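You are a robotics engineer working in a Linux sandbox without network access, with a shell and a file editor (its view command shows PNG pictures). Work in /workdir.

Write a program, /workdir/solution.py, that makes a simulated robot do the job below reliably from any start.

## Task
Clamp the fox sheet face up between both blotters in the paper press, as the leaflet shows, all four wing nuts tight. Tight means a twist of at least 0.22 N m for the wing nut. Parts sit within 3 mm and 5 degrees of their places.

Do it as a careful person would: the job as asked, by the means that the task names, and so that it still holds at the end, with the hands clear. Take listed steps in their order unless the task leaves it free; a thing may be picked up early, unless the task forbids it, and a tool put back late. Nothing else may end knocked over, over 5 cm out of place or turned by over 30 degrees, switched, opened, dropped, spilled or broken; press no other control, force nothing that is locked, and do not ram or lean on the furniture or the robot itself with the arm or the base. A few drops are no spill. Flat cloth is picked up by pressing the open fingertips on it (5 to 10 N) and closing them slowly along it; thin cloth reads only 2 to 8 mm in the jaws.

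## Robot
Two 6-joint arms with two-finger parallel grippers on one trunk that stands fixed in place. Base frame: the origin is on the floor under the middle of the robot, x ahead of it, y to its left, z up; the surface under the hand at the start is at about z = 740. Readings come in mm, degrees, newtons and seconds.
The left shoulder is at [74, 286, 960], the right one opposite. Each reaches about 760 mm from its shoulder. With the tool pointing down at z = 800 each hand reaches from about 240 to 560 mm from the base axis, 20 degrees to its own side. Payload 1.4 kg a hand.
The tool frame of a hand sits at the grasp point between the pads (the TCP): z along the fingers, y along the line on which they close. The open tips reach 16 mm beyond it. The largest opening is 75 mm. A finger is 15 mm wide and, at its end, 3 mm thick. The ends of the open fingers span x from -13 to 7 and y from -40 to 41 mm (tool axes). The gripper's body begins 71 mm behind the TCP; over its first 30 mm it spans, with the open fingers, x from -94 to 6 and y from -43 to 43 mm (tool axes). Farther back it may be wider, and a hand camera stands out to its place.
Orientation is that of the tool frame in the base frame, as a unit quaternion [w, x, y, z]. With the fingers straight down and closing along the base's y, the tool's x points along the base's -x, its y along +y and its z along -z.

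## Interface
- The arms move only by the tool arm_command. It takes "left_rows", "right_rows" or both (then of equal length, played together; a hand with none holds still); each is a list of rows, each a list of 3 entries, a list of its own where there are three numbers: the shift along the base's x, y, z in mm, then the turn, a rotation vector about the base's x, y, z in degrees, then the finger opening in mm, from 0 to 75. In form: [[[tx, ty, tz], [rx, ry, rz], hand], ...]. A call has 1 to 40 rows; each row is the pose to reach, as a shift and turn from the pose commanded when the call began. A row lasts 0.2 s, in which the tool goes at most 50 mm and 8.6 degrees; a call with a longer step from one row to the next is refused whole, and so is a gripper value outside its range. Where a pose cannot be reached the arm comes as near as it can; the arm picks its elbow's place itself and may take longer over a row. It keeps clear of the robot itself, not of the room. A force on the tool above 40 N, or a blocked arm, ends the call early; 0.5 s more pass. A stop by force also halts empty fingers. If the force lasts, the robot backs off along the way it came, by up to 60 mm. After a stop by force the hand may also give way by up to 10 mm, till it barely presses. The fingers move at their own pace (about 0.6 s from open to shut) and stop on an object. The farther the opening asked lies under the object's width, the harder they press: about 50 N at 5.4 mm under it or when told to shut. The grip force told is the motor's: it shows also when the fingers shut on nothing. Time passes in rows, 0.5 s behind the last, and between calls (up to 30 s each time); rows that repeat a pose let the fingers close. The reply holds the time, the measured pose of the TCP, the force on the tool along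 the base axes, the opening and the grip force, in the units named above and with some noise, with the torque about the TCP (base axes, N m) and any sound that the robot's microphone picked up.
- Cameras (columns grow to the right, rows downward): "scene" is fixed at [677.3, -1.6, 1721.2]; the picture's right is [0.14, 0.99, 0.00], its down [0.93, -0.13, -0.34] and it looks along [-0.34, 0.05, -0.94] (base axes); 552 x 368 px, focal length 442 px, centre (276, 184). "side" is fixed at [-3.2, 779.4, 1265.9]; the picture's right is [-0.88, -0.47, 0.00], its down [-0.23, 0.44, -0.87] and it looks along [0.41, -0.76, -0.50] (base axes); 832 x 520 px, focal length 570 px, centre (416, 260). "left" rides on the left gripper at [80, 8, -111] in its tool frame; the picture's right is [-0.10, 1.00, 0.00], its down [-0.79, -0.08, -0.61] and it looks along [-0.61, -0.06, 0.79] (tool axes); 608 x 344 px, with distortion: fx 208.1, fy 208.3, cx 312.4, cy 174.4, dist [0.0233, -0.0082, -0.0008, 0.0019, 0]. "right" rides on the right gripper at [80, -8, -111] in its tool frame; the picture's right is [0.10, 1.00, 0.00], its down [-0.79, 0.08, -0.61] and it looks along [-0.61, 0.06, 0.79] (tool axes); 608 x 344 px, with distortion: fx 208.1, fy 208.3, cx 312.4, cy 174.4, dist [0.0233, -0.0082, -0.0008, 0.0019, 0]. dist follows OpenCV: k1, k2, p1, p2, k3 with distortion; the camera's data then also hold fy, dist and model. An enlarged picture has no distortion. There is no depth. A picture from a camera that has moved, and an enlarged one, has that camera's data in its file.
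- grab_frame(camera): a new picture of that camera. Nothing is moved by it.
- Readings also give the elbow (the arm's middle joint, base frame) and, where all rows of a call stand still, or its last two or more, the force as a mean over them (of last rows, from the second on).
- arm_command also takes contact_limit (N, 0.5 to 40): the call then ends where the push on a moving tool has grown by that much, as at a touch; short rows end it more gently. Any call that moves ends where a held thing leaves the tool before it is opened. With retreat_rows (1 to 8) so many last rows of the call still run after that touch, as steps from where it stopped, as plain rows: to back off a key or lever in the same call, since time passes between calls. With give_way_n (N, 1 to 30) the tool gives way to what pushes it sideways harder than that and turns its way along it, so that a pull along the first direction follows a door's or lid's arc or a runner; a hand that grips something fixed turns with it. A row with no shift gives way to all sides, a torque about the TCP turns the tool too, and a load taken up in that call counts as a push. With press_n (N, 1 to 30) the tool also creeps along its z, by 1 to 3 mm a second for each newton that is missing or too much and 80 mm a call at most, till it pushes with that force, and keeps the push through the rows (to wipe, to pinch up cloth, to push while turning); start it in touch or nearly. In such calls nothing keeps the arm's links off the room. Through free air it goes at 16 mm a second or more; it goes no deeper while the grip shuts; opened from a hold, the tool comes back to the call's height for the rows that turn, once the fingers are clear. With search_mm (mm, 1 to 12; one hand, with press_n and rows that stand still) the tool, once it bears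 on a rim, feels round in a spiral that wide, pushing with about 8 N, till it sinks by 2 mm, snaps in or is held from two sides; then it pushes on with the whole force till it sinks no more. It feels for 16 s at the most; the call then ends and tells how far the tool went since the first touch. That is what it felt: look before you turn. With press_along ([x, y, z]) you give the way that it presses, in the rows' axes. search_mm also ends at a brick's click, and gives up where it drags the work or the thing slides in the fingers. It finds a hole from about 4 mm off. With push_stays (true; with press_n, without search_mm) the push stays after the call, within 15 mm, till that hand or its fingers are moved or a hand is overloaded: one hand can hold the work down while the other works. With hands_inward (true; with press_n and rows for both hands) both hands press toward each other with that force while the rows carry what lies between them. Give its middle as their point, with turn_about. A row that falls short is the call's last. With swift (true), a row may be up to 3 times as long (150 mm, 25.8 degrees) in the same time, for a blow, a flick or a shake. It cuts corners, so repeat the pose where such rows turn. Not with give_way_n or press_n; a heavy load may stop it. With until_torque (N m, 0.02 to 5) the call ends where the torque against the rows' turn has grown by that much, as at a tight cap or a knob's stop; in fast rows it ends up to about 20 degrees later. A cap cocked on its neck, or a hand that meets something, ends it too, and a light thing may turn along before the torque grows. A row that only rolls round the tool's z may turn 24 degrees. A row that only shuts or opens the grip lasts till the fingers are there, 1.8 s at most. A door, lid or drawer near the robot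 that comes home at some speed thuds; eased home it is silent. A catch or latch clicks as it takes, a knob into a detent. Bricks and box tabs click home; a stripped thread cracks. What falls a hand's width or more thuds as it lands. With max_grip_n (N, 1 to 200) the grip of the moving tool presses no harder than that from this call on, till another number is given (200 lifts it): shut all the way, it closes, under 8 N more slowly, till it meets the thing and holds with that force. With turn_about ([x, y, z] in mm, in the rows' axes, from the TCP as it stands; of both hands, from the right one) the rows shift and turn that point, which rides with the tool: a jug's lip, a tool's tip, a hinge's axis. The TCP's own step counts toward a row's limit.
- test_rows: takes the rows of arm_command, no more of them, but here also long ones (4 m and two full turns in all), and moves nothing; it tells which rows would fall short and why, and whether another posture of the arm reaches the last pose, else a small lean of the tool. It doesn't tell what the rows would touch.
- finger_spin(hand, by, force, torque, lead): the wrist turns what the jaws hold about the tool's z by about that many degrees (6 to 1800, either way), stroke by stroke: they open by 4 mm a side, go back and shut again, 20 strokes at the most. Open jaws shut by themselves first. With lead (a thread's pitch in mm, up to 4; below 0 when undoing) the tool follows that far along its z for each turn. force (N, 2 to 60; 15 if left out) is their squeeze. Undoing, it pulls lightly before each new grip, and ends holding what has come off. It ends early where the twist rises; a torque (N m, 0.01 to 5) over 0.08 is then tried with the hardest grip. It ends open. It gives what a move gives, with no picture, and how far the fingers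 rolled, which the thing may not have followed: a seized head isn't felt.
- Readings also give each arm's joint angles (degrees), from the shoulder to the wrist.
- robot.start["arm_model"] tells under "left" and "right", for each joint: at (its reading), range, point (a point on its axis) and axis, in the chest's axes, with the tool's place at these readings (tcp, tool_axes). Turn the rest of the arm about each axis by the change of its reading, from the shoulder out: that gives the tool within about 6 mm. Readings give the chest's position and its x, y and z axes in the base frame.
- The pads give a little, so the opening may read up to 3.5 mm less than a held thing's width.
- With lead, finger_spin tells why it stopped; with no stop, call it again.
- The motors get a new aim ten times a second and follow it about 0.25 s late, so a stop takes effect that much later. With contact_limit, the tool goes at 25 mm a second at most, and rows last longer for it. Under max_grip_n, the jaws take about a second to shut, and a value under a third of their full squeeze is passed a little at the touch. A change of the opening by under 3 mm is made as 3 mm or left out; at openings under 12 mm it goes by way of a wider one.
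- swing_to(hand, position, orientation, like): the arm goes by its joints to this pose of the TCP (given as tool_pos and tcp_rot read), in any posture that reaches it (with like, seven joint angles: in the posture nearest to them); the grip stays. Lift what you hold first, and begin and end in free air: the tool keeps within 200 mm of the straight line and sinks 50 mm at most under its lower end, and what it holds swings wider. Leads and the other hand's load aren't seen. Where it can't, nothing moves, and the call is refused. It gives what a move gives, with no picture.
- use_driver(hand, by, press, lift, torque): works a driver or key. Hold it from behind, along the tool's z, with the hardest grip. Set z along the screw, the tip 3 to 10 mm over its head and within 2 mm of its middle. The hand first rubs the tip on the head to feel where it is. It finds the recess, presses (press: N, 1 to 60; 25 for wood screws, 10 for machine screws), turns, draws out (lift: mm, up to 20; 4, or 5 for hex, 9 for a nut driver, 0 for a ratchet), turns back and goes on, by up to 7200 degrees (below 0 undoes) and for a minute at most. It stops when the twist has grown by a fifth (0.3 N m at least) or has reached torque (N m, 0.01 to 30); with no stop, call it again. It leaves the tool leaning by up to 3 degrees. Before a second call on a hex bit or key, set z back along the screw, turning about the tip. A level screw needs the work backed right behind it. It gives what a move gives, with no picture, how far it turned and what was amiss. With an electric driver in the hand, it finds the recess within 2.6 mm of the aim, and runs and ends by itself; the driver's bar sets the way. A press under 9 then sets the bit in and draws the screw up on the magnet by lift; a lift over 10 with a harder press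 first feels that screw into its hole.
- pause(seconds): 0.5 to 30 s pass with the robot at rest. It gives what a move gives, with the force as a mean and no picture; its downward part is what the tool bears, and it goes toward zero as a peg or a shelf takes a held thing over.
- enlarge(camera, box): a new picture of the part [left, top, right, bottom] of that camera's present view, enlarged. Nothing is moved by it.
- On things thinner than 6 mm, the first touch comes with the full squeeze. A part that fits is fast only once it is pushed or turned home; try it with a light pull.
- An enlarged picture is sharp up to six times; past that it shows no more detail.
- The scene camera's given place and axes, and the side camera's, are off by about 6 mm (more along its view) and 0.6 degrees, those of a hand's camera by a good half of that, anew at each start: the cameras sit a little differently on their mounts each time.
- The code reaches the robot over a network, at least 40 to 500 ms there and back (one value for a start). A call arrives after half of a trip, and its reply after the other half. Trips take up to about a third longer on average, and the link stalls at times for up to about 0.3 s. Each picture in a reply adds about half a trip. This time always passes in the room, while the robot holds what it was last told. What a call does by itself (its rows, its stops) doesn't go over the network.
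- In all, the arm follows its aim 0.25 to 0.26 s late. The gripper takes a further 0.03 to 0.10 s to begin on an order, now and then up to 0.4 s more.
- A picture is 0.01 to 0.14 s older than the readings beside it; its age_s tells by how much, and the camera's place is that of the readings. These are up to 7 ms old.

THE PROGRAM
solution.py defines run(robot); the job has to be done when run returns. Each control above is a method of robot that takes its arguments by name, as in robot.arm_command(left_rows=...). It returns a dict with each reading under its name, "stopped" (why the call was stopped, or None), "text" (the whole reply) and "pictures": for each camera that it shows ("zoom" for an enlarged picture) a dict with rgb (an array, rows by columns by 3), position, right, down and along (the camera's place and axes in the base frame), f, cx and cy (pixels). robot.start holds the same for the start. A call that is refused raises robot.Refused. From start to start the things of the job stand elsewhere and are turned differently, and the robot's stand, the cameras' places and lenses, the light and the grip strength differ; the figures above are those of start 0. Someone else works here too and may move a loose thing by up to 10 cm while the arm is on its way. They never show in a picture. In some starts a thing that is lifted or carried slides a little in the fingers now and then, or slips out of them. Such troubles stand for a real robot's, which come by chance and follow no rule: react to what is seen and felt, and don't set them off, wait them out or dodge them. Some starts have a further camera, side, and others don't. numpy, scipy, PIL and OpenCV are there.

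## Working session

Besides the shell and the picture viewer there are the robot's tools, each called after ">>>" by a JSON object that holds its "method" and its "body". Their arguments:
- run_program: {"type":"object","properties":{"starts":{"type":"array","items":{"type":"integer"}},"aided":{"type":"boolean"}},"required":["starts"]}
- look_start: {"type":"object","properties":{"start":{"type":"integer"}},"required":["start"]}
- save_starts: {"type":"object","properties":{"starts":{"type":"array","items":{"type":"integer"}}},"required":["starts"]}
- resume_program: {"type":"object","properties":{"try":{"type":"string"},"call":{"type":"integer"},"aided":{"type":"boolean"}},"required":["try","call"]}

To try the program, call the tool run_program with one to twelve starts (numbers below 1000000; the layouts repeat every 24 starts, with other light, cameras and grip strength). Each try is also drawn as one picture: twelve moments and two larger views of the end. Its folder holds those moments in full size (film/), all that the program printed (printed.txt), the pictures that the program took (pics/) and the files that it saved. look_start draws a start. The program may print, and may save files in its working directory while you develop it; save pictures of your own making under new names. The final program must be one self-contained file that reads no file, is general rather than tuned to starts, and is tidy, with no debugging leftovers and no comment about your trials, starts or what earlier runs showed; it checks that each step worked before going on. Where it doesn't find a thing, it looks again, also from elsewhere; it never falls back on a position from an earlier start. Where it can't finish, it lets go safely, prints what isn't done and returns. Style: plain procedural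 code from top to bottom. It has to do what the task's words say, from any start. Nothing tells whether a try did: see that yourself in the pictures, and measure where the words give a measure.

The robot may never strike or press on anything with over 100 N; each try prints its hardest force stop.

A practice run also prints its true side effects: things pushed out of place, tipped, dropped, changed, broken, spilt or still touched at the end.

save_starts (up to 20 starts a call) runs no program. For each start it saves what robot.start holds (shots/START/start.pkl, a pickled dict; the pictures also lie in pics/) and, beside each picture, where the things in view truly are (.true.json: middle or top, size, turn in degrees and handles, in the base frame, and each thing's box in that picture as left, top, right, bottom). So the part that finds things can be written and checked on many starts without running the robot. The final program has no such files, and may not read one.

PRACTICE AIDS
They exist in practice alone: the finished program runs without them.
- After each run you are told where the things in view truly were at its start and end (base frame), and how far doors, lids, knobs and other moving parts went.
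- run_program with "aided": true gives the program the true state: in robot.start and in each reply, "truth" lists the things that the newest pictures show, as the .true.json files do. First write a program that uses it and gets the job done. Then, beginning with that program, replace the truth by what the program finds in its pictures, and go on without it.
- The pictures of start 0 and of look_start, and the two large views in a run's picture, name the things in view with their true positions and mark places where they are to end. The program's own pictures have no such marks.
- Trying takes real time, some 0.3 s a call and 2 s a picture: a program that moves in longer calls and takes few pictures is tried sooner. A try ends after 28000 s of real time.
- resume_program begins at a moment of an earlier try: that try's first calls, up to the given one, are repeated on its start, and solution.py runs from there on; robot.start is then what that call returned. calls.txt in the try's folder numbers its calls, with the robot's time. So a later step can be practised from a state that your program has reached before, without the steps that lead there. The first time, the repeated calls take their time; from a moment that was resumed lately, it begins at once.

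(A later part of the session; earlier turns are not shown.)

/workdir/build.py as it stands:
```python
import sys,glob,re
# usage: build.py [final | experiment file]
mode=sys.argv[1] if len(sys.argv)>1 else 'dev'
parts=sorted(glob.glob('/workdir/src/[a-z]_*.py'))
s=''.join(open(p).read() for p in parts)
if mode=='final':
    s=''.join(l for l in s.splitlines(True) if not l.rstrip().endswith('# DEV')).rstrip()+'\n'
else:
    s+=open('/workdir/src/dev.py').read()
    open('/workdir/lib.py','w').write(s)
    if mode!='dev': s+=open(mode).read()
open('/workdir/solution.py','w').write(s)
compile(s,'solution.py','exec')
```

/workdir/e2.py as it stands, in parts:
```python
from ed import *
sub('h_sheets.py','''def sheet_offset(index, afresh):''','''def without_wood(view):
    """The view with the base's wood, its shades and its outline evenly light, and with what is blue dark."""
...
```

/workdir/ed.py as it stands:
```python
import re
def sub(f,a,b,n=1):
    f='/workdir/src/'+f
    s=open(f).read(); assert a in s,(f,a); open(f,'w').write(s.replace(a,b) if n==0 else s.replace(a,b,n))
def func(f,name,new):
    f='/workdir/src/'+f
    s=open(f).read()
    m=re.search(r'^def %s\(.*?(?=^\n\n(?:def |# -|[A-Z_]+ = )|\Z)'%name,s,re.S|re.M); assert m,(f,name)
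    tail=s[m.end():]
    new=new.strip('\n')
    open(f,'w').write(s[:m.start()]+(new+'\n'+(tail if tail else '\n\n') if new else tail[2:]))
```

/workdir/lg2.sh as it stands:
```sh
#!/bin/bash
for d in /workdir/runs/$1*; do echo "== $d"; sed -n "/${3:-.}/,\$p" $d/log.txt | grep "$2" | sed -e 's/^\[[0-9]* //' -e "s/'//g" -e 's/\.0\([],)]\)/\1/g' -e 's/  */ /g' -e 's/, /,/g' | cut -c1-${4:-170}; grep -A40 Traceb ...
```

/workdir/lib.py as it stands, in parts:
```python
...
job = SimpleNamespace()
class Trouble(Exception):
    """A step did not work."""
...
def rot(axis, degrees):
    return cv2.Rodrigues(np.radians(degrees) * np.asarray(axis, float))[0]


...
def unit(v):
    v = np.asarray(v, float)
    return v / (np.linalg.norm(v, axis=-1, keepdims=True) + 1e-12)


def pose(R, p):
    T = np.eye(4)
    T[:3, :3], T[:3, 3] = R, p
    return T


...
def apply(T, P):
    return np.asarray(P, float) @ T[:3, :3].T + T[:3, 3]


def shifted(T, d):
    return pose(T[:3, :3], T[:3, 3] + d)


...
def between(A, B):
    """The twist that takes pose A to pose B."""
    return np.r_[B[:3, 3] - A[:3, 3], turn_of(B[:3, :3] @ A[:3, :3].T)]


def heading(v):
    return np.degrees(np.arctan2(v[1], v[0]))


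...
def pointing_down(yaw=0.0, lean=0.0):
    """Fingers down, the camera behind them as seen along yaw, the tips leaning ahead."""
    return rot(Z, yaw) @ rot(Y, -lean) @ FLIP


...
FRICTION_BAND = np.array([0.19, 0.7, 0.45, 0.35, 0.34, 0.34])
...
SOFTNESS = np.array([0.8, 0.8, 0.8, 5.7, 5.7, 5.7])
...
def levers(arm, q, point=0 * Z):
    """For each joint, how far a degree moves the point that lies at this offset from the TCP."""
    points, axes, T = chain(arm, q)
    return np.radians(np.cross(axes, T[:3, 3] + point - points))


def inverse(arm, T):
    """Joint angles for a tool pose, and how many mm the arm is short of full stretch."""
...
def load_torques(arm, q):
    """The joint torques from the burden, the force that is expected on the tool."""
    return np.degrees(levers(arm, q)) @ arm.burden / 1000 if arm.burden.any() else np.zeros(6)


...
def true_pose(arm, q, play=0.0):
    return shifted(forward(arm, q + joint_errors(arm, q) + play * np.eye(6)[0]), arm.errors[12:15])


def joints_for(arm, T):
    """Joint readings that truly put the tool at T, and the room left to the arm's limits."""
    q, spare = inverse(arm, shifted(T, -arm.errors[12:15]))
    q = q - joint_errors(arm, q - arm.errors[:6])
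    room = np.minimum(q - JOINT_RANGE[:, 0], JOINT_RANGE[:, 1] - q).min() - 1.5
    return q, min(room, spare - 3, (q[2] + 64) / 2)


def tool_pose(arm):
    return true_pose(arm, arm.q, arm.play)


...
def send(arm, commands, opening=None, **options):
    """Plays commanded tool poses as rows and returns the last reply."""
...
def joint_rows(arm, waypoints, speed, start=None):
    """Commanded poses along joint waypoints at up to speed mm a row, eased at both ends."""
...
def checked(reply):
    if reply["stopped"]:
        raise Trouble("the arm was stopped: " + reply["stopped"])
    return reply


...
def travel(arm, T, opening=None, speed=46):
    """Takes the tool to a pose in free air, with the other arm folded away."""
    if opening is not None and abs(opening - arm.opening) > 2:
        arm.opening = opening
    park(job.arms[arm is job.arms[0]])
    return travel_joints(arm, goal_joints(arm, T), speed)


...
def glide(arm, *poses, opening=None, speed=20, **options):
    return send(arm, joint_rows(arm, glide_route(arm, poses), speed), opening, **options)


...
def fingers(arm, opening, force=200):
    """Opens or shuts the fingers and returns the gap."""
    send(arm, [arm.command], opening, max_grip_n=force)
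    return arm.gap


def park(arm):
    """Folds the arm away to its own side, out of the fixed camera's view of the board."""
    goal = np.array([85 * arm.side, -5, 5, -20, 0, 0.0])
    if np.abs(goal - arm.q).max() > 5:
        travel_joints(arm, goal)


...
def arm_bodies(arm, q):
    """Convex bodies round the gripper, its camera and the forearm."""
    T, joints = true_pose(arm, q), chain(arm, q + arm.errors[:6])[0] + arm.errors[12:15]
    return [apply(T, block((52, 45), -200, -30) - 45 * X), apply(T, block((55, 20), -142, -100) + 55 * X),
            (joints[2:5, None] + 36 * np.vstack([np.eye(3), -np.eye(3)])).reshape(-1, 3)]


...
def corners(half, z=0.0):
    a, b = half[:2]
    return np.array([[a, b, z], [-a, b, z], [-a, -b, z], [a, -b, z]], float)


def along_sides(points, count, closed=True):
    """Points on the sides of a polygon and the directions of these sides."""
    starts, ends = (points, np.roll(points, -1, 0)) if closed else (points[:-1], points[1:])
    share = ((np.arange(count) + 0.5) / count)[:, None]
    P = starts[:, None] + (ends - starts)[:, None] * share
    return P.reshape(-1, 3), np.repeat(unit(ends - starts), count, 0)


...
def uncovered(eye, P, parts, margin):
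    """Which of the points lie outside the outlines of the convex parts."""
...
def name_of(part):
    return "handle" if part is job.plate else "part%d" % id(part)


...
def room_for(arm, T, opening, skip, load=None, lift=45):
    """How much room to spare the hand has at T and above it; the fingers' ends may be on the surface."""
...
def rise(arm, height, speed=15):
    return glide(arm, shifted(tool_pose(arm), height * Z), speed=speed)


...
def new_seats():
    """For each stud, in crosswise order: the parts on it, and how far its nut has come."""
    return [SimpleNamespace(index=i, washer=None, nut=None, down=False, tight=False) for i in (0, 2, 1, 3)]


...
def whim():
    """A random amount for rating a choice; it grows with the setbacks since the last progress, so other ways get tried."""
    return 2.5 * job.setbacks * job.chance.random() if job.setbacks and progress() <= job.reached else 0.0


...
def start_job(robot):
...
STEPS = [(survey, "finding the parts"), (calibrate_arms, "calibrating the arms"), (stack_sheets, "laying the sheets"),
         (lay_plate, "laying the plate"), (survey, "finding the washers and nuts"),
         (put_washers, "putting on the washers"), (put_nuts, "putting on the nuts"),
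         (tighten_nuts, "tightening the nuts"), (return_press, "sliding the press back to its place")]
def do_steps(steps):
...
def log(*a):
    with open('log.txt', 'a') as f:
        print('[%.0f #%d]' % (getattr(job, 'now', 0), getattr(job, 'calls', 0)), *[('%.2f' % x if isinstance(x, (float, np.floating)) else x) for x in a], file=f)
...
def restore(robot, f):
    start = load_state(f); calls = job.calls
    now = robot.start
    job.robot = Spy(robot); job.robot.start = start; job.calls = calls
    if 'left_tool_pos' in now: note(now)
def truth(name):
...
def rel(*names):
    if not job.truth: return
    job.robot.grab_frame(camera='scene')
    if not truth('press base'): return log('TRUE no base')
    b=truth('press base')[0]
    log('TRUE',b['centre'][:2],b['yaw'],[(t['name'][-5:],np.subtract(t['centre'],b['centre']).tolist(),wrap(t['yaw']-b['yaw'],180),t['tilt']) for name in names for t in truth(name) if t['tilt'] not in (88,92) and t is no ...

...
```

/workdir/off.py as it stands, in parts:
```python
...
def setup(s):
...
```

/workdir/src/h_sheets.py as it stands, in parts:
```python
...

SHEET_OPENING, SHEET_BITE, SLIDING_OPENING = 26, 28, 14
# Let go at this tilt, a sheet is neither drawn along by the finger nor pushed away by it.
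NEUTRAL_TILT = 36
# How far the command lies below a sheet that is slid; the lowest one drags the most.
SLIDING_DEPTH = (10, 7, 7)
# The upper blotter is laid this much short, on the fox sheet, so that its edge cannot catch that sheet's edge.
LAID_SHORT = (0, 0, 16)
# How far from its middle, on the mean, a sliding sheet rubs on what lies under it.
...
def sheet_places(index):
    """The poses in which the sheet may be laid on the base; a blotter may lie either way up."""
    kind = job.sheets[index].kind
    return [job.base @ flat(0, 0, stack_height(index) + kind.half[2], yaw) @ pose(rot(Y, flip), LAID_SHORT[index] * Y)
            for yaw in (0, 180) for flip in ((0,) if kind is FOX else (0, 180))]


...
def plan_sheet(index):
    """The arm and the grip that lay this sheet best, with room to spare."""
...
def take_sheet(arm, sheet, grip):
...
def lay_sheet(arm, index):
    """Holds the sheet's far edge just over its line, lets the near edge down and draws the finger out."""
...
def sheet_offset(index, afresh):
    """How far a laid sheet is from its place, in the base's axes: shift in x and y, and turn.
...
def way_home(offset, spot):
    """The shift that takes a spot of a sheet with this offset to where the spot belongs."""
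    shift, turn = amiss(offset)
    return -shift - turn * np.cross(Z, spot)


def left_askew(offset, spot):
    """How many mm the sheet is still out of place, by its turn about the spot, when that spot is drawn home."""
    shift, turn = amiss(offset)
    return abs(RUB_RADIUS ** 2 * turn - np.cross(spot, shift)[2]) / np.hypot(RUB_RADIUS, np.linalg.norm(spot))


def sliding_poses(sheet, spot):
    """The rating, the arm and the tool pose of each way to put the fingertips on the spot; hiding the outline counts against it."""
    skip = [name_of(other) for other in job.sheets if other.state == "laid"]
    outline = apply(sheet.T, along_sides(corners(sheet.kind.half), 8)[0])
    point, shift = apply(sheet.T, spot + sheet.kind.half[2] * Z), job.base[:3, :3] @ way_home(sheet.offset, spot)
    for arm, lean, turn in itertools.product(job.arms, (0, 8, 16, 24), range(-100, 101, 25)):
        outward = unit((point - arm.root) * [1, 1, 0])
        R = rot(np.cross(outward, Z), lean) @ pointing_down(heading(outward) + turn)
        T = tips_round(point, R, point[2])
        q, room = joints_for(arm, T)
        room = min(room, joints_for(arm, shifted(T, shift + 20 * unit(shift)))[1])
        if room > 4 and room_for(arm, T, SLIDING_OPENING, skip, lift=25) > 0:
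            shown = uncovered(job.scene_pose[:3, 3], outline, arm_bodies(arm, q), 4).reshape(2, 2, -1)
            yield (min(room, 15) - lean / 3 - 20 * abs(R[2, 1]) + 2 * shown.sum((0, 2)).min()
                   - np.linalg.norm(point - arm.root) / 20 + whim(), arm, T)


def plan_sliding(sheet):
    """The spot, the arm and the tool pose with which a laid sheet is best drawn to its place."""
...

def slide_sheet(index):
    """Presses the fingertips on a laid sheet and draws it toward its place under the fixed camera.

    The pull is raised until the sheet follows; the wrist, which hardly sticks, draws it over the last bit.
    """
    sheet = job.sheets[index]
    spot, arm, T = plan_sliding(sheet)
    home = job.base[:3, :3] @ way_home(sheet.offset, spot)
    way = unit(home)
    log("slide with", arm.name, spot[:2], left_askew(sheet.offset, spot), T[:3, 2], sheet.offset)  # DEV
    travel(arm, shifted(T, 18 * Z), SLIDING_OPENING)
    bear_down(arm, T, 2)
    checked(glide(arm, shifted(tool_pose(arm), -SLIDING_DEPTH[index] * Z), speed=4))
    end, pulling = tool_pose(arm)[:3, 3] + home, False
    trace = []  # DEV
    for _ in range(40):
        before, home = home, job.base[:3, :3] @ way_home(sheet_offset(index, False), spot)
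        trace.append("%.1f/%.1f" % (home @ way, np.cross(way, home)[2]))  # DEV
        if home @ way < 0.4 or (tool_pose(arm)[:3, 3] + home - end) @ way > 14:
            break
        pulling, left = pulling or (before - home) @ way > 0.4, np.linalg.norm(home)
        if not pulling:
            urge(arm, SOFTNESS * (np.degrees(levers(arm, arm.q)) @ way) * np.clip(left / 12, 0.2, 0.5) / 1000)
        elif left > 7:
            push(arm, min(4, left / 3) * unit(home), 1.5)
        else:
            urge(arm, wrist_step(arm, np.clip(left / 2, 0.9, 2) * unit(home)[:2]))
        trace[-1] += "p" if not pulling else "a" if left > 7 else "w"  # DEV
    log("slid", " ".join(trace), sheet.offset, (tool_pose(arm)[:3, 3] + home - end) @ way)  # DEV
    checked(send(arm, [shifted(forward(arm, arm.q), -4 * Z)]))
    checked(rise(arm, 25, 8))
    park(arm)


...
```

```bash
cd /workdir && cp src/h_sheets.py old/h_sheets_047.py && python3 - <<'E'
from ed import *
sub('h_sheets.py','SHEET_OPENING, SHEET_BITE, SLIDING_OPENING = 26, 28, 14','SHEET_OPENING, SHEET_BITE = 26, 28')
sub('h_sheets.py','''# How far the command lies below a sheet that is slid; the lowest one drags the most.
SLIDING_DEPTH = (10, 7, 7)
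''','''# A sheet is slid with the nearly shut fingers, whose lowest corner presses on it with this force.
SLIDING_OPENING, SLIDING_FORCE = 4, 1.5
SLIDING_CORNERS = np.array(list(itertools.product((6.0, -5.5), (5, -5), [16])))
''')
sub('h_sheets.py','LAID_SHORT = (0, 0, 16)','LAID_SHORT = (0, 0, 0)')
func('h_sheets.py','sliding_poses','''
def touching_corner(R):
    """From the TCP to the lowest point of the nearly shut fingers."""
    points = SLIDING_CORNERS @ R.T
    return points[points[:, 2] < points[:, 2].min() + 1].mean(0)


def sliding_poses(sheet, spot):
    """The rating, the arm and the tool pose of each way to put the fingertips on the spot.

    The hand leans far over, so that the soft wrist keeps the touch light; it had better trail than plough.
    """
    skip = [name_of(other) for other in job.sheets if other.state == "laid"]
    outline = apply(sheet.T, along_sides(corners(sheet.kind.half), 8)[0])
    point, shift = apply(sheet.T, spot + sheet.kind.half[2] * Z), job.base[:3, :3] @ way_home(sheet.offset, spot)
    for arm, lean, turn in itertools.product(job.arms, (38, 46, 54), range(-90, 91, 30)):
        outward = unit((point - arm.root) * [1, 1, 0])
        R = rot(np.cross(outward, Z), lean) @ pointing_down(heading(outward) + turn)
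        T = pose(R, point - touching_corner(R))
        q, room = joints_for(arm, T)
        room = min(room, joints_for(arm, shifted(T, shift + 15 * unit(shift)))[1])
        if room > 4 and room_for(arm, T, SLIDING_OPENING, skip, lift=25) > 0:
            shown = uncovered(job.scene_pose[:3, 3], outline, arm_bodies(arm, q), 4).reshape(2, 2, -1)
            slope = np.degrees(np.arcsin(unit(levers(arm, q, touching_corner(R))[3])[2]))
            yield (min(room, 15) - abs(abs(slope) - 46) / 2 + 2 * shown.sum((0, 2)).min()
                   - 6 * max(0, outward @ unit(shift)) + whim(), arm, T)
''')
func('h_sheets.py','urge','''
def bearing(arm, q):
    """The joint command under which the tool at q bears its burden and no joint is urged on."""
    return q + arm.sag - SOFTNESS * load_torques(arm, q)


def touch_lightly(arm):
    """Swings the fingertips down by the wrist until they rest on something."""
    arm.burden = SLIDING_FORCE * Z
    for _ in range(10):
        before = tool_pose(arm)[2, 3]
        checked(send(arm, joint_rows(arm, [bearing(arm, arm.q)], 3)))
        if before - tool_pose(arm)[2, 3] < 0.6:
            return
    raise Trouble("the fingertips did not get down on the sheet")
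''')
func('h_sheets.py','slide_sheet','''
def slide_sheet(index):
    """Rests the fingertips on a laid sheet and draws it toward its place under the fixed camera."""
    sheet = job.sheets[index]
    spot, arm, T = plan_sliding(sheet)
    corner = touching_corner(T[:3, :3])
    log("slide with", arm.name, spot[:2], left_askew(sheet.offset, spot), T[:3, 2], joints_for(arm, T)[0], sheet.offset)  # DEV
    q = joints_for(arm, T)[0]
    lift = np.eye(6)[3] / levers(arm, q, corner)[3, 2]
    travel(arm, shifted(true_pose(arm, q + 8 * lift), 15 * Z), SLIDING_OPENING)
    checked(glide(arm, true_pose(arm, q + 8 * lift), speed=8))
    touch_lightly(arm)
    log("touched", between(T, tool_pose(arm)), arm.q - q)  # DEV
    used, leads = [job.big, 3, 4], np.array([FRICTION_BAND * [1, 1, 1, 0, 1, 1] * way for way in (0, 1, -1)])
    for _ in range(16):
        home = job.base[:3, :3] @ way_home(sheet_offset(index, False), spot)
        outward = unit((tool_pose(arm)[:3, 3] - arm.root) * [1, 1, 0])
        if np.linalg.norm(home) < 0.7:
            break
        step = np.zeros(6)
        step[used] = np.linalg.solve(levers(arm, arm.q + arm.errors[:6], corner)[used].T, home * min(0.8, 6 / np.linalg.norm(home)))
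        way = (np.sign(step) * (np.abs(step) > [1, 0.06, 0.1, 0, 0.1, 1])).astype(int)
        goal, before, was = arm.q + step, arm.q, tool_pose(arm)
        checked(send(arm, joint_rows(arm, [bearing(arm, goal) + leads[way, np.arange(6)]], 2)))
        log("  drag", job.big, np.array([home @ outward, np.cross(outward, home)[2]]), "want", step[used], "got", (arm.q - before)[:5], "e", (inverse(arm, arm.command)[0] - arm.q)[used], "dz", (tool_pose(arm) - was)[2, 3])  # DEV
        leads[way, np.arange(6)] += 0.6 * (goal - arm.q) * np.abs(way) * [1, 1, 1, 0, 1, 1]
    log("slid", np.array([home @ outward, np.cross(outward, home)[2]]), sheet.offset)  # DEV
    arm.burden = 0 * Z
    checked(send(arm, joint_rows(arm, [bearing(arm, arm.q + 10 * lift)], 4)))
    checked(rise(arm, 25, 8))
    park(arm)
''')
E
cat > exp13.py <<'E'

_amiss = amiss
job.target = np.zeros(3)
def amiss(offset): return _amiss(offset - job.target)
def run(robot):
    start_job(robot); do_steps(STEPS[:2])
    rng = np.random.default_rng(int(abs(robot.start['left_tool_pos'][0]) * 10))
    n = 0
    try:
        for index, sheet in enumerate(job.sheets):
            arm, grip = plan_sheet(index); take_sheet(arm, sheet, grip); lay_sheet(arm, index)
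            sheet_offset(index, True); rel("blotter", "fox sheet")
            for size in (7, 3, 0):
                a = rng.uniform(0, 6.3); job.target = size * np.array([np.cos(a), np.sin(a), 0])
                job.big = 1 + n % 2; n += 1
                slide_sheet(index)
                log('RESULT', index, job.big, sheet_offset(index, True) - job.target); rel("blotter", "fox sheet")
            if index == 1: sheet_offset(0, False)
    except (Trouble, robot.Refused) as t:
        log('TROUBLE', repr(t))
E
python3 build.py exp13.py; cat > t34.py <<'E'
from off import *
import time
for s in (0,3,8,10,11,13,21,19):
    setup(s);job.seats=new_seats()
    job.sheets[0].state='laid';job.sheets[0].T=sheet_places(0)[0]
    out=[]
    for off in ((5,0,0),(-5,0,0),(0,5,0),(0,-5,0),(0,0,6)):
        job.sheets[0].offset=np.array(off,float);t0=time.time()
        try:
            spot,arm,T=plan_sliding(job.sheets[0]);q=joints_for(arm,T)[0]
            out.append('%s %s pitch%.0f roll%.0f %.0fs'%(arm.name[0],spot[:2].astype(int),q[1:4].sum(),q[5],time.time()-t0))
        except Trouble as e: out.append('none')
    print(s,' | '.join(out))
E
python3 t34.py
```

```text
0 l [-50   0] pitch-54 roll-86 1s | l [-50   0] pitch-54 roll-86 1s | r [  0 -34] pitch-54 roll-28 1s | l [ 0 34] pitch-54 roll56 1s | l [-50  34] pitch-54 roll-56 1s
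3 l [-50   0] pitch-54 roll56 1s | l [-50   0] pitch-54 roll56 1s | r [  0 -34] pitch-54 roll29 1s | l [ 0 34] pitch-54 roll56 1s | l [-50  17] pitch-54 roll56 1s
8 l [-25   0] pitch-54 roll56 1s | l [-25   0] pitch-54 roll56 1s | l [ 0 17] pitch-54 roll56 1s | l [ 0 17] pitch-54 roll56 1s | l [-50 -34] pitch-54 roll-56 1s
10 l [-50   0] pitch-54 roll-56 1s | l [-50   0] pitch-54 roll-56 1s | r [  0 -34] pitch-54 roll-58 1s | r [  0 -34] pitch-54 roll-58 1s | l [-50 -34] pitch-54 roll-56 1s
11 r [-50   0] pitch-54 roll85 1s | r [-50   0] pitch-54 roll85 1s | r [  0 -34] pitch-46 roll-85 1s | r [  0 -34] pitch-46 roll-85 1s | l [-50 -34] pitch-54 roll-56 1s
13 r [-50   0] pitch-54 roll57 1s | r [-50   0] pitch-54 roll57 1s | r [  0 -34] pitch-54 roll-57 1s | l [ 0 34] pitch-54 roll55 1s | l [-50  34] pitch-54 roll-84 1s
21 l [-50   0] pitch-54 roll56 1s | l [-50   0] pitch-54 roll56 1s | r [  0 -34] pitch-54 roll-87 1s | l [ 0 34] pitch-54 roll57 1s | l [-50 -34] pitch-54 roll-57 1s
19 r [-50   0] pitch-54 roll-28 1s | r [-50   0] pitch-54 roll-28 1s | r [  0 -34] pitch-46 roll-85 1s | l [ 0 17] pitch-54 roll0 1s | r [-50 -34] pitch-54 roll-28 1s
```

```bash
cd /workdir && python3 - <<'E'
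from ed import *
sub('h_sheets.py','''                   - 6 * max(0, outward @ unit(shift)) + whim(), arm, T)''','''                   - 6 * max(0, outward @ unit(shift)) + (point - sheet.T[:3, 3]) @ shift / 150 + whim(), arm, T)''')
E
python3 build.py exp13.py
```

```text
(no output)
```

>>> {"method": "run_program", "body": {"starts": [61,67,50,58,55,69], "aided": true}}

```text
start 61: the program ran to its end; ended at 569 s after 500 calls; force stops 0; side effects: none; picture: runs/048_start61/film.png
truly, at the start (base frame, mm): press base middle [458.0, 100.0, 776.0], turned -90.0 degrees; blotter middle [483.0, -158.0, 815.0], turned 90.0 degrees; fox sheet middle [483.0, -111.0, 805.0], turned -90.0 degrees; blotter middle [483.0, -208.0, 815.0], turned 90.0 degrees; press plate middle [473.0, 355.0, 767.0], turned -90.0 degrees; spacer washer middle [306.0, 54.0, 752.0], turned -90.0 degrees; spacer washer middle [275.0, 499.0, 749.0], turned -2.0 degrees; spacer washer middle [285.0, 427.0, 752.0], turned -39.0 degrees; spacer washer middle [474.0, 229.0, 752.0], turned 137.0 degrees; wing nut middle [337.0, -82.0, 756.0], turned 178.0 degrees; wing nut middle [343.0, -129.0, 756.0], turned -36.0 degrees; wing nut middle [326.0, -184.0, 758.0], turned -170.0 degrees; wing nut middle [326.0, -246.0, 758.0], turned -155.0 degrees; press drawing board middle [438.0, 100.0, 744.0], turned -90.0 degrees; sheet holder middle [483.0, -160.0, 762.0], turned -90.0 degrees; leaflet middle [730.0, 183.0, 873.0], turned -92.0 degrees
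truly, at the end (base frame, mm): press base middle [457.0, 101.0, 776.0], turned -90.0 degrees; blotter middle [453.0, 101.0, 771.0], turned -92.0 degrees; fox sheet middle [458.0, 100.0, 772.0], turned -91.0 degrees; blotter middle [459.0, 100.0, 774.0], turned -92.0 degrees; press plate middle [473.0, 355.0, 767.0], turned -90.0 degrees; spacer washer middle [306.0, 54.0, 752.0], turned -90.0 degrees; spacer washer middle [274.0, 498.0, 749.0], turned -5.0 degrees; spacer washer middle [285.0, 427.0, 752.0], turned -39.0 degrees; spacer washer middle [474.0, 229.0, 752.0], turned 137.0 degrees; wing nut middle [339.0, -82.0, 756.0], turned 178.0 degrees; wing nut middle [345.0, -130.0, 756.0], turned -35.0 degrees; wing nut middle [326.0, -184.0, 758.0], turned -170.0 degrees; wing nut middle [326.0, -246.0, 758.0], turned -155.0 degrees; folded shirt middle [403.0, -645.0, 771.0], turned -89.0 degrees; folded shirt middle [413.0, -641.0, 750.0], turned -91.0 degrees

start 67: the program ran to its end; ended at 521 s after 453 calls; force stops 0; side effects: none; picture: runs/048_start67/film.png
truly, at the start (base frame, mm): press base middle [458.0, 50.0, 776.0], turned -90.0 degrees; blotter middle [483.0, -208.0, 815.0], turned 90.0 degrees; fox sheet middle [483.0, -161.0, 805.0], turned -90.0 degrees; blotter middle [483.0, -258.0, 815.0], turned 90.0 degrees; press plate middle [519.0, 295.0, 767.0], turned 2.0 degrees; spacer washer middle [386.0, 428.0, 752.0], turned 63.0 degrees; spacer washer middle [303.0, 426.0, 752.0], turned 31.0 degrees; spacer washer middle [341.0, 184.0, 752.0], turned -142.0 degrees; spacer washer middle [275.0, 193.0, 750.0], turned 136.0 degrees; wing nut middle [326.0, -110.0, 758.0], turned 160.0 degrees; wing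 nut middle [326.0, -172.0, 758.0], turned 175.0 degrees; wing nut middle [326.0, -234.0, 758.0], turned -170.0 degrees; wing nut middle [312.0, -315.0, 756.0], turned -179.0 degrees; sheet holder middle [483.0, -210.0, 762.0], turned -90.0 degrees; press drawing board middle [438.0, 50.0, 744.0], turned -90.0 degrees
truly, at the end (base frame, mm): press base middle [458.0, 50.0, 776.0], turned -90.0 degrees; blotter middle [458.0, 50.0, 771.0], turned -90.0 degrees; fox sheet middle [458.0, 50.0, 772.0], turned -92.0 degrees; blotter middle [457.0, 51.0, 774.0], turned -91.0 degrees; press plate middle [519.0, 295.0, 767.0], turned 2.0 degrees; spacer washer middle [386.0, 428.0, 752.0], turned 63.0 degrees; spacer washer middle [303.0, 426.0, 752.0], turned 31.0 degrees; spacer washer middle [341.0, 184.0, 752.0], turned -142.0 degrees; spacer washer middle [274.0, 193.0, 750.0], turned 137.0 degrees; wing nut middle [311.0, -107.0, 758.0], turned 151.0 degrees; wing nut middle [326.0, -172.0, 758.0], turned 175.0 degrees; wing nut middle [326.0, -234.0, 758.0], turned -170.0 degrees; wing nut middle [314.0, -315.0, 756.0], turned -179.0 degrees; folded shirt middle [403.0, -695.0, 771.0], turned -89.0 degrees; folded shirt middle [413.0, -691.0, 750.0], turned -91.0 degrees

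start 50: the program ran to its end; ended at 683 s after 451 calls; force stops 0; side effects: none; picture: runs/048_start50/film.png
truly, at the start (base frame, mm): press base middle [508.0, 200.0, 776.0], turned -90.0 degrees; blotter middle [533.0, -58.0, 815.0], turned 90.0 degrees; fox sheet middle [533.0, -11.0, 805.0], turned -90.0 degrees; blotter middle [533.0, -108.0, 815.0], turned 90.0 degrees; press plate middle [539.0, 542.0, 767.0], turned 0.0 degrees; spacer washer middle [341.0, 211.0, 752.0], turned 87.0 degrees; spacer washer middle [355.0, 321.0, 752.0], turned -81.0 degrees; spacer washer middle [375.0, 427.0, 752.0], turned 71.0 degrees; spacer washer middle [332.0, 544.0, 752.0], turned -70.0 degrees; wing nut middle [377.0, 20.0, 756.0], turned 148.0 degrees; wing nut middle [376.0, -22.0, 758.0], turned 175.0 degrees; wing nut middle [369.0, -100.0, 756.0], turned 14.0 degrees; wing nut middle [376.0, -146.0, 758.0], turned -155.0 degrees; press drawing board middle [488.0, 200.0, 744.0], turned -90.0 degrees; sheet holder middle [533.0, -60.0, 762.0], turned -90.0 degrees
truly, at the end (base frame, mm): press base middle [508.0, 200.0, 776.0], turned -90.0 degrees; blotter middle [508.0, 201.0, 771.0], turned -91.0 degrees; fox sheet middle [508.0, 200.0, 772.0], turned -90.0 degrees; blotter middle [508.0, 201.0, 774.0], turned -91.0 degrees; press plate middle [539.0, 542.0, 767.0], turned 0.0 degrees; spacer washer middle [341.0, 211.0, 752.0], turned 87.0 degrees; spacer washer middle [355.0, 321.0, 752.0], turned -81.0 degrees; spacer washer middle [375.0, 427.0, 752.0], turned 71.0 degrees; spacer washer middle [332.0, 544.0, 752.0], turned -70.0 degrees; wing nut middle [379.0, 19.0, 756.0], turned 148.0 degrees; wing nut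 middle [376.0, -22.0, 758.0], turned 175.0 degrees; wing nut middle [372.0, -99.0, 756.0], turned 14.0 degrees; wing nut middle [376.0, -146.0, 758.0], turned -155.0 degrees; folded shirt middle [453.0, -545.0, 771.0], turned -89.0 degrees

start 58: the program ran to its end; ended at 243 s after 215 calls; force stops 0; side effects: press sheet is still touched; picture: runs/048_start58/film.png
truly, at the start (base frame, mm): press base middle [558.0, 200.0, 776.0], turned -90.0 degrees; blotter middle [583.0, -58.0, 815.0], turned 90.0 degrees; fox sheet middle [583.0, -11.0, 805.0], turned -90.0 degrees; blotter middle [583.0, -108.0, 815.0], turned 90.0 degrees; press plate middle [507.0, 597.0, 767.0], turned -2.0 degrees; spacer washer middle [435.0, 426.0, 752.0], turned 26.0 degrees; spacer washer middle [407.0, 242.0, 752.0], turned 39.0 degrees; spacer washer middle [372.0, 381.0, 749.0], turned -172.0 degrees; spacer washer middle [372.0, 491.0, 749.0], turned 144.0 degrees; wing nut middle [425.0, 49.0, 756.0], turned -112.0 degrees; wing nut middle [426.0, -22.0, 758.0], turned 175.0 degrees; wing nut middle [426.0, -84.0, 758.0], turned -170.0 degrees; wing nut middle [426.0, -146.0, 758.0], turned -155.0 degrees; folded shirt middle [503.0, -544.0, 771.0], turned -89.0 degrees; folded shirt middle [513.0, -540.0, 750.0], turned -91.0 degrees; press drawing board middle [538.0, 200.0, 744.0], turned -90.0 degrees
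truly, at the end (base frame, mm): press base middle [551.0, 204.0, 776.0], turned -88.0 degrees; blotter middle [558.0, 199.0, 771.0], turned -90.0 degrees; fox sheet middle [556.0, 211.0, 831.0], turned -89.0 degrees; blotter middle [582.0, -112.0, 815.0], turned 92.0 degrees; press plate middle [507.0, 598.0, 767.0], turned -2.0 degrees; spacer washer middle [435.0, 426.0, 752.0], turned 26.0 degrees; spacer washer middle [407.0, 242.0, 752.0], turned 39.0 degrees; spacer washer middle [372.0, 381.0, 749.0], turned -172.0 degrees; spacer washer middle [371.0, 491.0, 749.0], turned 144.0 degrees; wing nut middle [425.0, 51.0, 756.0], turned -112.0 degrees; wing nut middle [426.0, -22.0, 758.0], turned 175.0 degrees; wing nut middle [426.0, -84.0, 758.0], turned -170.0 degrees; wing nut middle [426.0, -146.0, 758.0], turned -155.0 degrees; press drawing board middle [538.0, 200.0, 744.0], turned -90.0 degrees; sheet holder middle [583.0, -62.0, 762.0], turned -90.0 degrees; leaflet middle [845.0, 283.0, 873.0], turned -99.0 degrees

start 55: the program ran to its end; ended at 624 s after 543 calls; force stops 0; side effects: none; picture: runs/048_start55/film.png
truly, at the start (base frame, mm): press base middle [508.0, 100.0, 776.0], turned -90.0 degrees; blotter middle [533.0, -158.0, 815.0], turned 90.0 degrees; fox sheet middle [533.0, -111.0, 805.0], turned -90.0 degrees; blotter middle [533.0, -208.0, 815.0], turned 90.0 degrees; press plate middle [523.0, 355.0, 767.0], turned -90.0 degrees; spacer washer middle [374.0, 312.0, 752.0], turned 1.0 degrees; spacer washer middle [324.0, 112.0, 750.0], turned 152.0 degrees; spacer washer middle [345.0, 413.0, 752.0], turned -150.0 degrees; spacer washer middle [440.0, 502.0, 749.0], turned 115.0 degrees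; wing nut middle [376.0, -60.0, 758.0], turned 160.0 degrees; wing nut middle [376.0, -122.0, 758.0], turned 175.0 degrees; wing nut middle [365.0, -194.0, 756.0], turned -120.0 degrees; wing nut middle [364.0, -241.0, 756.0], turned -21.0 degrees; sheet holder middle [533.0, -160.0, 762.0], turned -90.0 degrees; press drawing board middle [488.0, 100.0, 744.0], turned -90.0 degrees
truly, at the end (base frame, mm): press base middle [508.0, 100.0, 776.0], turned -90.0 degrees; blotter middle [510.0, 101.0, 771.0], turned -91.0 degrees; fox sheet middle [506.0, 101.0, 772.0], turned -92.0 degrees; blotter middle [508.0, 100.0, 774.0], turned -92.0 degrees; press plate middle [523.0, 355.0, 767.0], turned -90.0 degrees; spacer washer middle [374.0, 312.0, 752.0], turned 1.0 degrees; spacer washer middle [324.0, 112.0, 750.0], turned 152.0 degrees; spacer washer middle [345.0, 413.0, 752.0], turned -150.0 degrees; spacer washer middle [440.0, 502.0, 748.0], turned 115.0 degrees; wing nut middle [376.0, -60.0, 758.0], turned 160.0 degrees; wing nut middle [376.0, -122.0, 758.0], turned 175.0 degrees; wing nut middle [366.0, -192.0, 756.0], turned -120.0 degrees; wing nut middle [367.0, -241.0, 756.0], turned -21.0 degrees

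start 69: the program ran to its end; ended at 860 s after 521 calls; force stops 0; side effects: none; picture: runs/048_start69/film.png
truly, at the start (base frame, mm): press base middle [558.0, 50.0, 776.0], turned -90.0 degrees; blotter middle [583.0, -208.0, 815.0], turned 90.0 degrees; fox sheet middle [583.0, -161.0, 805.0], turned -90.0 degrees; blotter middle [583.0, -258.0, 815.0], turned 90.0 degrees; press plate middle [540.0, 258.0, 767.0], turned 92.0 degrees; spacer washer middle [469.0, 450.0, 750.0], turned -118.0 degrees; spacer washer middle [396.0, 437.0, 752.0], turned 159.0 degrees; spacer washer middle [397.0, 74.0, 752.0], turned 99.0 degrees; spacer washer middle [530.0, 449.0, 750.0], turned -57.0 degrees; wing nut middle [426.0, -110.0, 758.0], turned 160.0 degrees; wing nut middle [425.0, -189.0, 756.0], turned 91.0 degrees; wing nut middle [426.0, -234.0, 758.0], turned -170.0 degrees; wing nut middle [426.0, -296.0, 758.0], turned -155.0 degrees; sheet holder middle [583.0, -210.0, 762.0], turned -90.0 degrees; press drawing board middle [538.0, 50.0, 744.0], turned -90.0 degrees
truly, at the end (base frame, mm): press base middle [558.0, 50.0, 776.0], turned -90.0 degrees; blotter middle [555.0, 50.0, 771.0], turned -90.0 degrees; fox sheet middle [560.0, 50.0, 772.0], turned -90.0 degrees; blotter middle [557.0, 53.0, 774.0], turned -89.0 degrees; press plate middle [540.0, 258.0, 767.0], turned 92.0 degrees; spacer washer middle [469.0, 451.0, 749.0], turned -117.0 degrees; spacer washer middle [396.0, 437.0, 752.0], turned 159.0 degrees; spacer washer middle [389.0, 68.0, 752.0], turned 103.0 degrees; spacer washer middle [530.0, 450.0, 749.0], turned -63.0 degrees; wing nut middle [426.0, -110.0, 758.0], turned 160.0 degrees; wing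 nut middle [425.0, -191.0, 756.0], turned 91.0 degrees; wing nut middle [426.0, -234.0, 758.0], turned -170.0 degrees; wing nut middle [426.0, -296.0, 758.0], turned -155.0 degrees
```

```bash
cd /workdir && for d in runs/048*; do echo $d; grep -E 'RESULT|TROUBLE' $d/log.txt | sed -e 's/^\[[0-9]* //' -e 's/RESULT//; s/  */ /g' | tr '\n' ' ' | cut -c1-420; echo; done; ./lg2.sh 048_start55 'slid\|drag\|touched\|RESULT' . 190 | head -60
```

```text
runs/048_start50
#131] 0 1 [ 1.79 -2.07 -0.69] #176] 0 2 [-4.9 2.28 -0.6 ] #221] 0 1 [ 0.24 1.41 -0.69] #288] 1 2 [-5.98 -2.3 0.09] #323] 1 1 [ 0.07 -0.26 0.09] #347] 1 2 [-0.3 0.2 -0. ] #406] 2 1 [ 0.59 0.21 -0.8 ] #424] 2 2 [-0.1 -0.69 -0.8 ] #450] 2 1 [ 0.64 0.26 -0.77] 

runs/048_start55
#134] 0 1 [ 5.35 -1.95 -1.07] #177] 0 2 [-0.73 0.09 -0.98] #221] 0 1 [ 2.2 0.73 -0.98] #292] 1 2 [-2.84 7.58 -1.53] #337] 1 1 [-3.5 3.13 -1.53] #381] 1 2 [-2.15 0.3 -1.53] #454] 2 1 [-1.85 5.86 -2.27] #499] 2 2 [-3.19 -0.31 -2.36] #542] 2 1 [-0.26 -0.26 -2.09] 

runs/048_start58
#129] 0 1 [-0.07 -0.51 0.09] #160] 0 2 [-0.28 -0.1 0.69] #202] 0 1 [ 0.59 -1.04 -0.33] #215] TROUBLE Trouble('the base is not where it was') 

runs/048_start61
#138] 0 1 [ 1.47 -0.93 -2. ] #183] 0 2 [-2.05 2.98 -2. ] #228] 0 1 [-3.85 0.59 -2. ] #298] 1 2 [ 3.71 -3.99 -1.71] #320] 1 1 [ 0.7 0.38 -1.53] #348] 1 2 [-0.3 0.5 -1.53] #420] 2 1 [-5.99 4.73 -2.6 ] #467] 2 2 [-0.26 0.63 -1.67] #499] 2 1 [ 0.7 -0.04 -1.49] 

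runs/048_start67
#131] 0 1 [ 8.09 -1.01 -0.42] #174] 0 2 [ 3.4 0.77 -0.42] #199] 0 1 [ 0.49 -0.49 -0.42] #267] 1 2 [-10.24 -0.7 -1.71] #294] 1 1 [ 0.47 0.43 -1.62] #338] 1 2 [ 0.15 0.1 -1.71] #383] 2 1 [-0.16 -0.14 -0.42] #407] 2 2 [-0.56 0.15 -0.51] #452] 2 1 [-0.76 0.96 -0.6 ] 

runs/048_start69
#137] 0 1 [ 2.56 9.73 -0.18] #182] 0 2 [ 0.28 0.68 -0.09] #226] 0 1 [-2.38 -0.36 -0.09] #293] 1 2 [ 7.56 -1.28 -0.27] #315] 1 1 [-0.22 0.57 -0.27] #358] 1 2 [ 2.6 -0.45 -0.27] #429] 2 1 [ 6.3 10.52 0.98] #475] 2 2 [-3.4 7.85 0.96] #520] 2 1 [0.06 2.94 0.8 ] 

== /workdir/runs/048_start55
#92] slide with left [-50. 17.] 0.09 [ 0.74 -0.32 -0.59] [ -21.28 31.04 48.49 -131.67 -2.1 25.8 ] [-1.4 -0.09 -1.07]
#97] touched [ 5.84 -1.62 6.71 -0.77 -2.16 0.11] [-0.11 -0.04 0.47 -2.41 0.1 -0.01]
#99] drag 1 [-5.68 -0.39] want [-1.13 2.58 -0.03] got [-0.01 -0.93 -0.03 2.09 -0.01] e [-0.41 1.91 0.1 ] dz 0.30
#101] drag 1 [-5.68 -0.4 ] want [-1.07 2.47 -0.03] got [ 0.13 -0.97 0.08 2.1 0.02] e [-0.43 1.76 0.08] dz 0.15
#103] drag 1 [-5.68 -0.4 ] want [-1.01 2.37 -0.03] got [ 0.04 -0.84 -0. 1.99 -0.03] e [-0.57 1.73 0.13] dz 0.01
#105] drag 1 [-5.68 -0.4 ] want [-0.96 2.28 -0.03] got [ 0. -0.94 0.01 2.31 0. ] e [-0.53 1.3 0.11] dz -0.25
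#107] drag 1 [-5.68 -0.41] want [-0.91 2.18 -0.03] got [ 0.01 -0.92 0.06 2.18 -0.1 ] e [-0.51 1.3 0.21] dz -0.08
#109] drag 1 [-5.68 -0.41] want [-0.86 2.1 -0.03] got [ 0.03 -0.64 0.03 1.51 0.01] e [-0.74 1.85 0.11] dz 0.06
#111] drag 1 [-5.68 -0.42] want [-0.83 2.05 -0.03] got [ 0.04 -0.86 0.01 2.11 0.02] e [-0.63 1.17 0.1 ] dz 0.06
#113] drag 1 [-5.68 -0.42] want [-0.79 1.98 -0.03] got [-0.13 -0.84 0.09 2.4 0.09] e [-0.6 0.78 0.04] dz -1.11
#115] drag 1 [-5.68 -0.42] want [-0.75 1.9 -0.03] got [ 0.07 -0.63 0.13 1.82 -0.11] e [-0.74 1.23 0.23] dz -0.95
#117] drag 1 [-5.68 -0.43] want [-0.71 1.84 -0.03] got [ 0.08 -0.91 0.08 2.29 -0.01] e [-0.51 0.66 0.14] dz -0.07
#119] drag 1 [-5.68 -0.43] want [-0.68 1.78 -0.03] got [ 0.02 -0.5 0.03 1.32 -0. ] e [-0.77 1.53 0.14] dz -0.06
#121] drag 1 [-5.68 -0.44] want [-0.66 1.75 -0.03] got [ 0. -0.56 0.15 1.17 0.01] e [-0.8 1.61 0.13] dz 0.11
#123] drag 1 [-5.68 -0.44] want [-0.64 1.72 -0.03] got [ 0. -0.42 0.04 1.22 -0. ] e [-0.99 1.51 0.15] dz -0.27
#125] drag 1 [-5.68 -0.44] want [-0.62 1.69 -0.03] got [-0.04 -0.59 0.1 1.4 -0.01] e [-0.94 1.28 0.16] dz 0.04
#127] drag 1 [-5.68 -0.44] want [-0.6 1.66 -0.03] got [ 0. -0.85 0.07 2.18 0.01] e [-0.68 0.44 0.14] dz 0.21
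#129] drag 1 [-5.68 -0.45] want [-0.57 1.61 -0.03] got [-0.03 -0.74 0.05 1.93 0.13] e [-0.62 0.6 0.02] dz 0.21
#129] slid [-5.68 -0.45] [-1.4 -0.09 -1.07]
#134] RESULT 0 1 [ 5.35 -1.95 -1.07]
#135] slide with right [-50. 0.] 0.49 [ 0.57 0.58 -0.59] [ 45.75 44.32 16.07 -117.09 0.85 -2.45] [-1.4 -0.09 -1.07]
#140] touched [ 2.29 3.1 1.22 1.05 -0.79 -0.02] [ 0.15 0.35 0.16 -1.79 0.05 -0.15]
#142] drag 2 [ 3.68 -2.45] want [-19.22 37.32 -0.63] got [ -0.01 -0.11 -18.53 37.6 -0.9 ] e [-0.66 0.57 0. ] dz 17.83
#144] drag 2 [ 3.69 -2.44] want [ 0.53 -1.52 -0.63] got [-0.01 0.03 1.79 -1.02 -0.4 ] e [-0.34 0.35 -0.31] dz -8.45
#146] drag 2 [ 3.8 -2.53] want [ 0.55 -1.58 -0.65] got [ 0.06 0.01 0.72 -0.69 -0.38] e [-0.01 -0.06 -0.49] dz -2.84
#148] drag 2 [ 3.81 -2.53] want [ 0.56 -1.61 -0.65] got [-0.13 0.07 0.36 -0.42 -0.31] e [ 0.26 -0.36 -0.72] dz -1.77
#150] drag 2 [ 3.81 -2.52] want [ 0.57 -1.64 -0.65] got [ 0.07 0.02 0.61 -0.59 -0.61] e [ 0.13 -0.21 -0.62] dz -2.42
#152] drag 2 [ 3.61 -2.3 ] want [ 0.56 -1.58 -0.6 ] got [ 0.01 -0.02 0.13 -0.27 -0.4 ] e [ 0.57 -0.48 -0.79] dz -0.02
#154] drag 2 [ 3.29 -2.19] want [ 0.52 -1.46 -0.57] got [ 0.08 -0.08 0.31 -0.4 -0.11] e [ 0.61 -0.23 -1.17] dz -0.31
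#156] drag 2 [ 3.29 -2.19] want [ 0.53 -1.48 -0.57] got [-0.15 0.02 0.05 -0.14 0.02] e [ 1. -0.51 -1.57] dz -0.19
#158] drag 2 [ 3.29 -2.19] want [ 0.53 -1.48 -0.57] got [ 0.14 -0.01 0.26 -0.45 -0.42] e [ 1.08 -0.19 -1.49] dz -0.43
#160] drag 2 [ 2.8 -1.9] want [ 0.46 -1.28 -0.5 ] got [ 0. -0.03 0.06 -0.22 -0.3 ] e [ 1.38 -0.22 -1.62] dz 0.38
#162] drag 2 [ 2.48 -1.59] want [ 0.42 -1.15 -0.42] got [ 0.13 -0.06 0.22 -0.3 -0.49] e [ 1.41 -0.01 -1.46] dz -0.06
#164] drag 2 [ 2.26 -1.38] want [ 0.39 -1.06 -0.37] got [ 0.13 -0.2 0.65 -0.93 -0.49] e [ 1.07 0.72 -1.36] dz -0.04
#166] drag 2 [ 2.05 -1.38] want [ 0.37 -1. -0.37] got [ 0.14 -0.12 0.4 -0.6 -0.42] e [ 1.15 0.45 -1.35] dz 0.06
#168] drag 2 [ 1.83 -1.17] want [ 0.34 -0.92 -0.31] got [ 0.11 -0.18 0.5 -0.7 -0.2 ] e [ 1. 0.65 -1.48] dz 0.15
#170] drag 2 [ 1.73 -1.07] want [ 0.33 -0.88 -0.29] got [-0.01 -0.11 0.44 -0.67 -0.2 ] e [ 0.96 0.66 -1.51] dz -0.07
#172] drag 2 [ 1.62 -0.96] want [ 0.32 -0.85 -0.26] got [ 0.12 -0.04 0.34 -0.57 -0.5 ] e [ 0.99 0.6 -1.24] dz -0.34
#172] slid [ 1.62 -0.96] [ 1.1 0.21 -0.89]
#177] RESULT 0 2 [-0.73 0.09 -0.98]
#178] slide with right [-50. -34.] 0.47 [ 0.59 0.55 -0.59] [ 40.14 41.5 23.07 -121.24 3.24 -30.71] [ 2.2 0.73 -0.98]
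#184] touched [-1.37 2.43 0.14 0.72 -0.61 0.17] [ 0.3 0.12 0.72 -1.76 -0.03 -0.19]
#186] drag 1 [-2.01 1.07] want [-0.25 0.73 0.25] got [ 0.13 -0.2 0.02 0.31 0.18] e [-0.18 1.78 0.34] dz 0.69
#188] drag 1 [-2.01 1.07] want [-0.25 0.73 0.25] got [ 0.02 -0.02 0.09 -0.01 0.21] e [-0.39 2.09 0.36] dz -0.21
#190] drag 1 [-2. 1.08] want [-0.25 0.72 0.25] got [ 0.03 -0.03 0.01 0. 0.11] e [-0.52 2.07 0.47] dz 0.27
#192] drag 1 [-2. 1.08] want [-0.25 0.72 0.25] got [ 0.03 -0.13 0.05 0.22 -0.11] e [-0.55 1.86 0.78] dz 0.18
#194] drag 1 [-2. 1.08] want [-0.25 0.72 0.25] got [-0.03 -0.12 0.02 0.47 0.81] e [-0.63 1.59 0.08] dz -0.31
#196] drag 1 [-2. 1.09] want [-0.24 0.71 0.25] got [-0.05 -0.14 -0.01 0.39 0.19] e [-0.68 1.65 0.35] dz 0.19
#198] drag 1 [-2. 1.09] want [-0.24 0.7 0.25] got [-0.11 -0.12 0.03 0.21 0.3 ] e [-0.76 1.82 0.27] dz 0.28
#200] drag 1 [-1.99 1.09] want [-0.24 0.7 0.25] got [ 0.05 -0.1 0.03 0.31 0.42] e [-0.85 1.71 0.12] dz -0.10
#202] drag 1 [-1.99 1.1 ] want [-0.23 0.69 0.25] got [ 0.08 -0.27 -0. 0.7 0.19] e [-0.76 1.31 0.24] dz 0.34
#204] drag 1 [-1.99 1.1 ] want [-0.23 0.68 0.25] got [-0.03 -0.22 -0.02 0.79 0.29] e [-0.78 1.2 0.18] dz -0.17
#206] drag 1 [-1.99 1.1 ] want [-0.22 0.67 0.25] got [-0.07 -0.26 0.01 0.7 0.42] e [-0.75 1.26 0.02] dz 0.28
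#208] drag 1 [-1.99 1.11] want [-0.22 0.66 0.25] got [-0.12 -0.06 0.05 0.22 0.39] e [-0.91 1.71 -0.07] dz -0.28
#210] drag 1 [-1.98 1.11] want [-0.21 0.66 0.25] got [-0. -0.02 -0.03 0.09 -0. ] e [-1.05 1.84 0.24] dz 0.10
#212] drag 1 [-1.98 1.11] want [-0.21 0.65 0.25] got [-0. -0.15 -0.04 0.39 -0.01] e [-1.03 1.54 0.4 ] dz 0.35
#214] drag 1 [-1.98 1.11] want [-0.21 0.65 0.25] got [ 0.05 -0.14 0.01 0.31 -0.09] e [-1.08 1.61 0.63] dz 0.25
#216] drag 1 [-1.98 1.11] want [-0.21 0.65 0.25] got [-0.03 -0.04 -0.01 0.09 0.09] e [-1.22 1.81 0.65] dz 0.18
#216] slid [-1.98 1.11] [ 2.2 0.58 -0.89]
```

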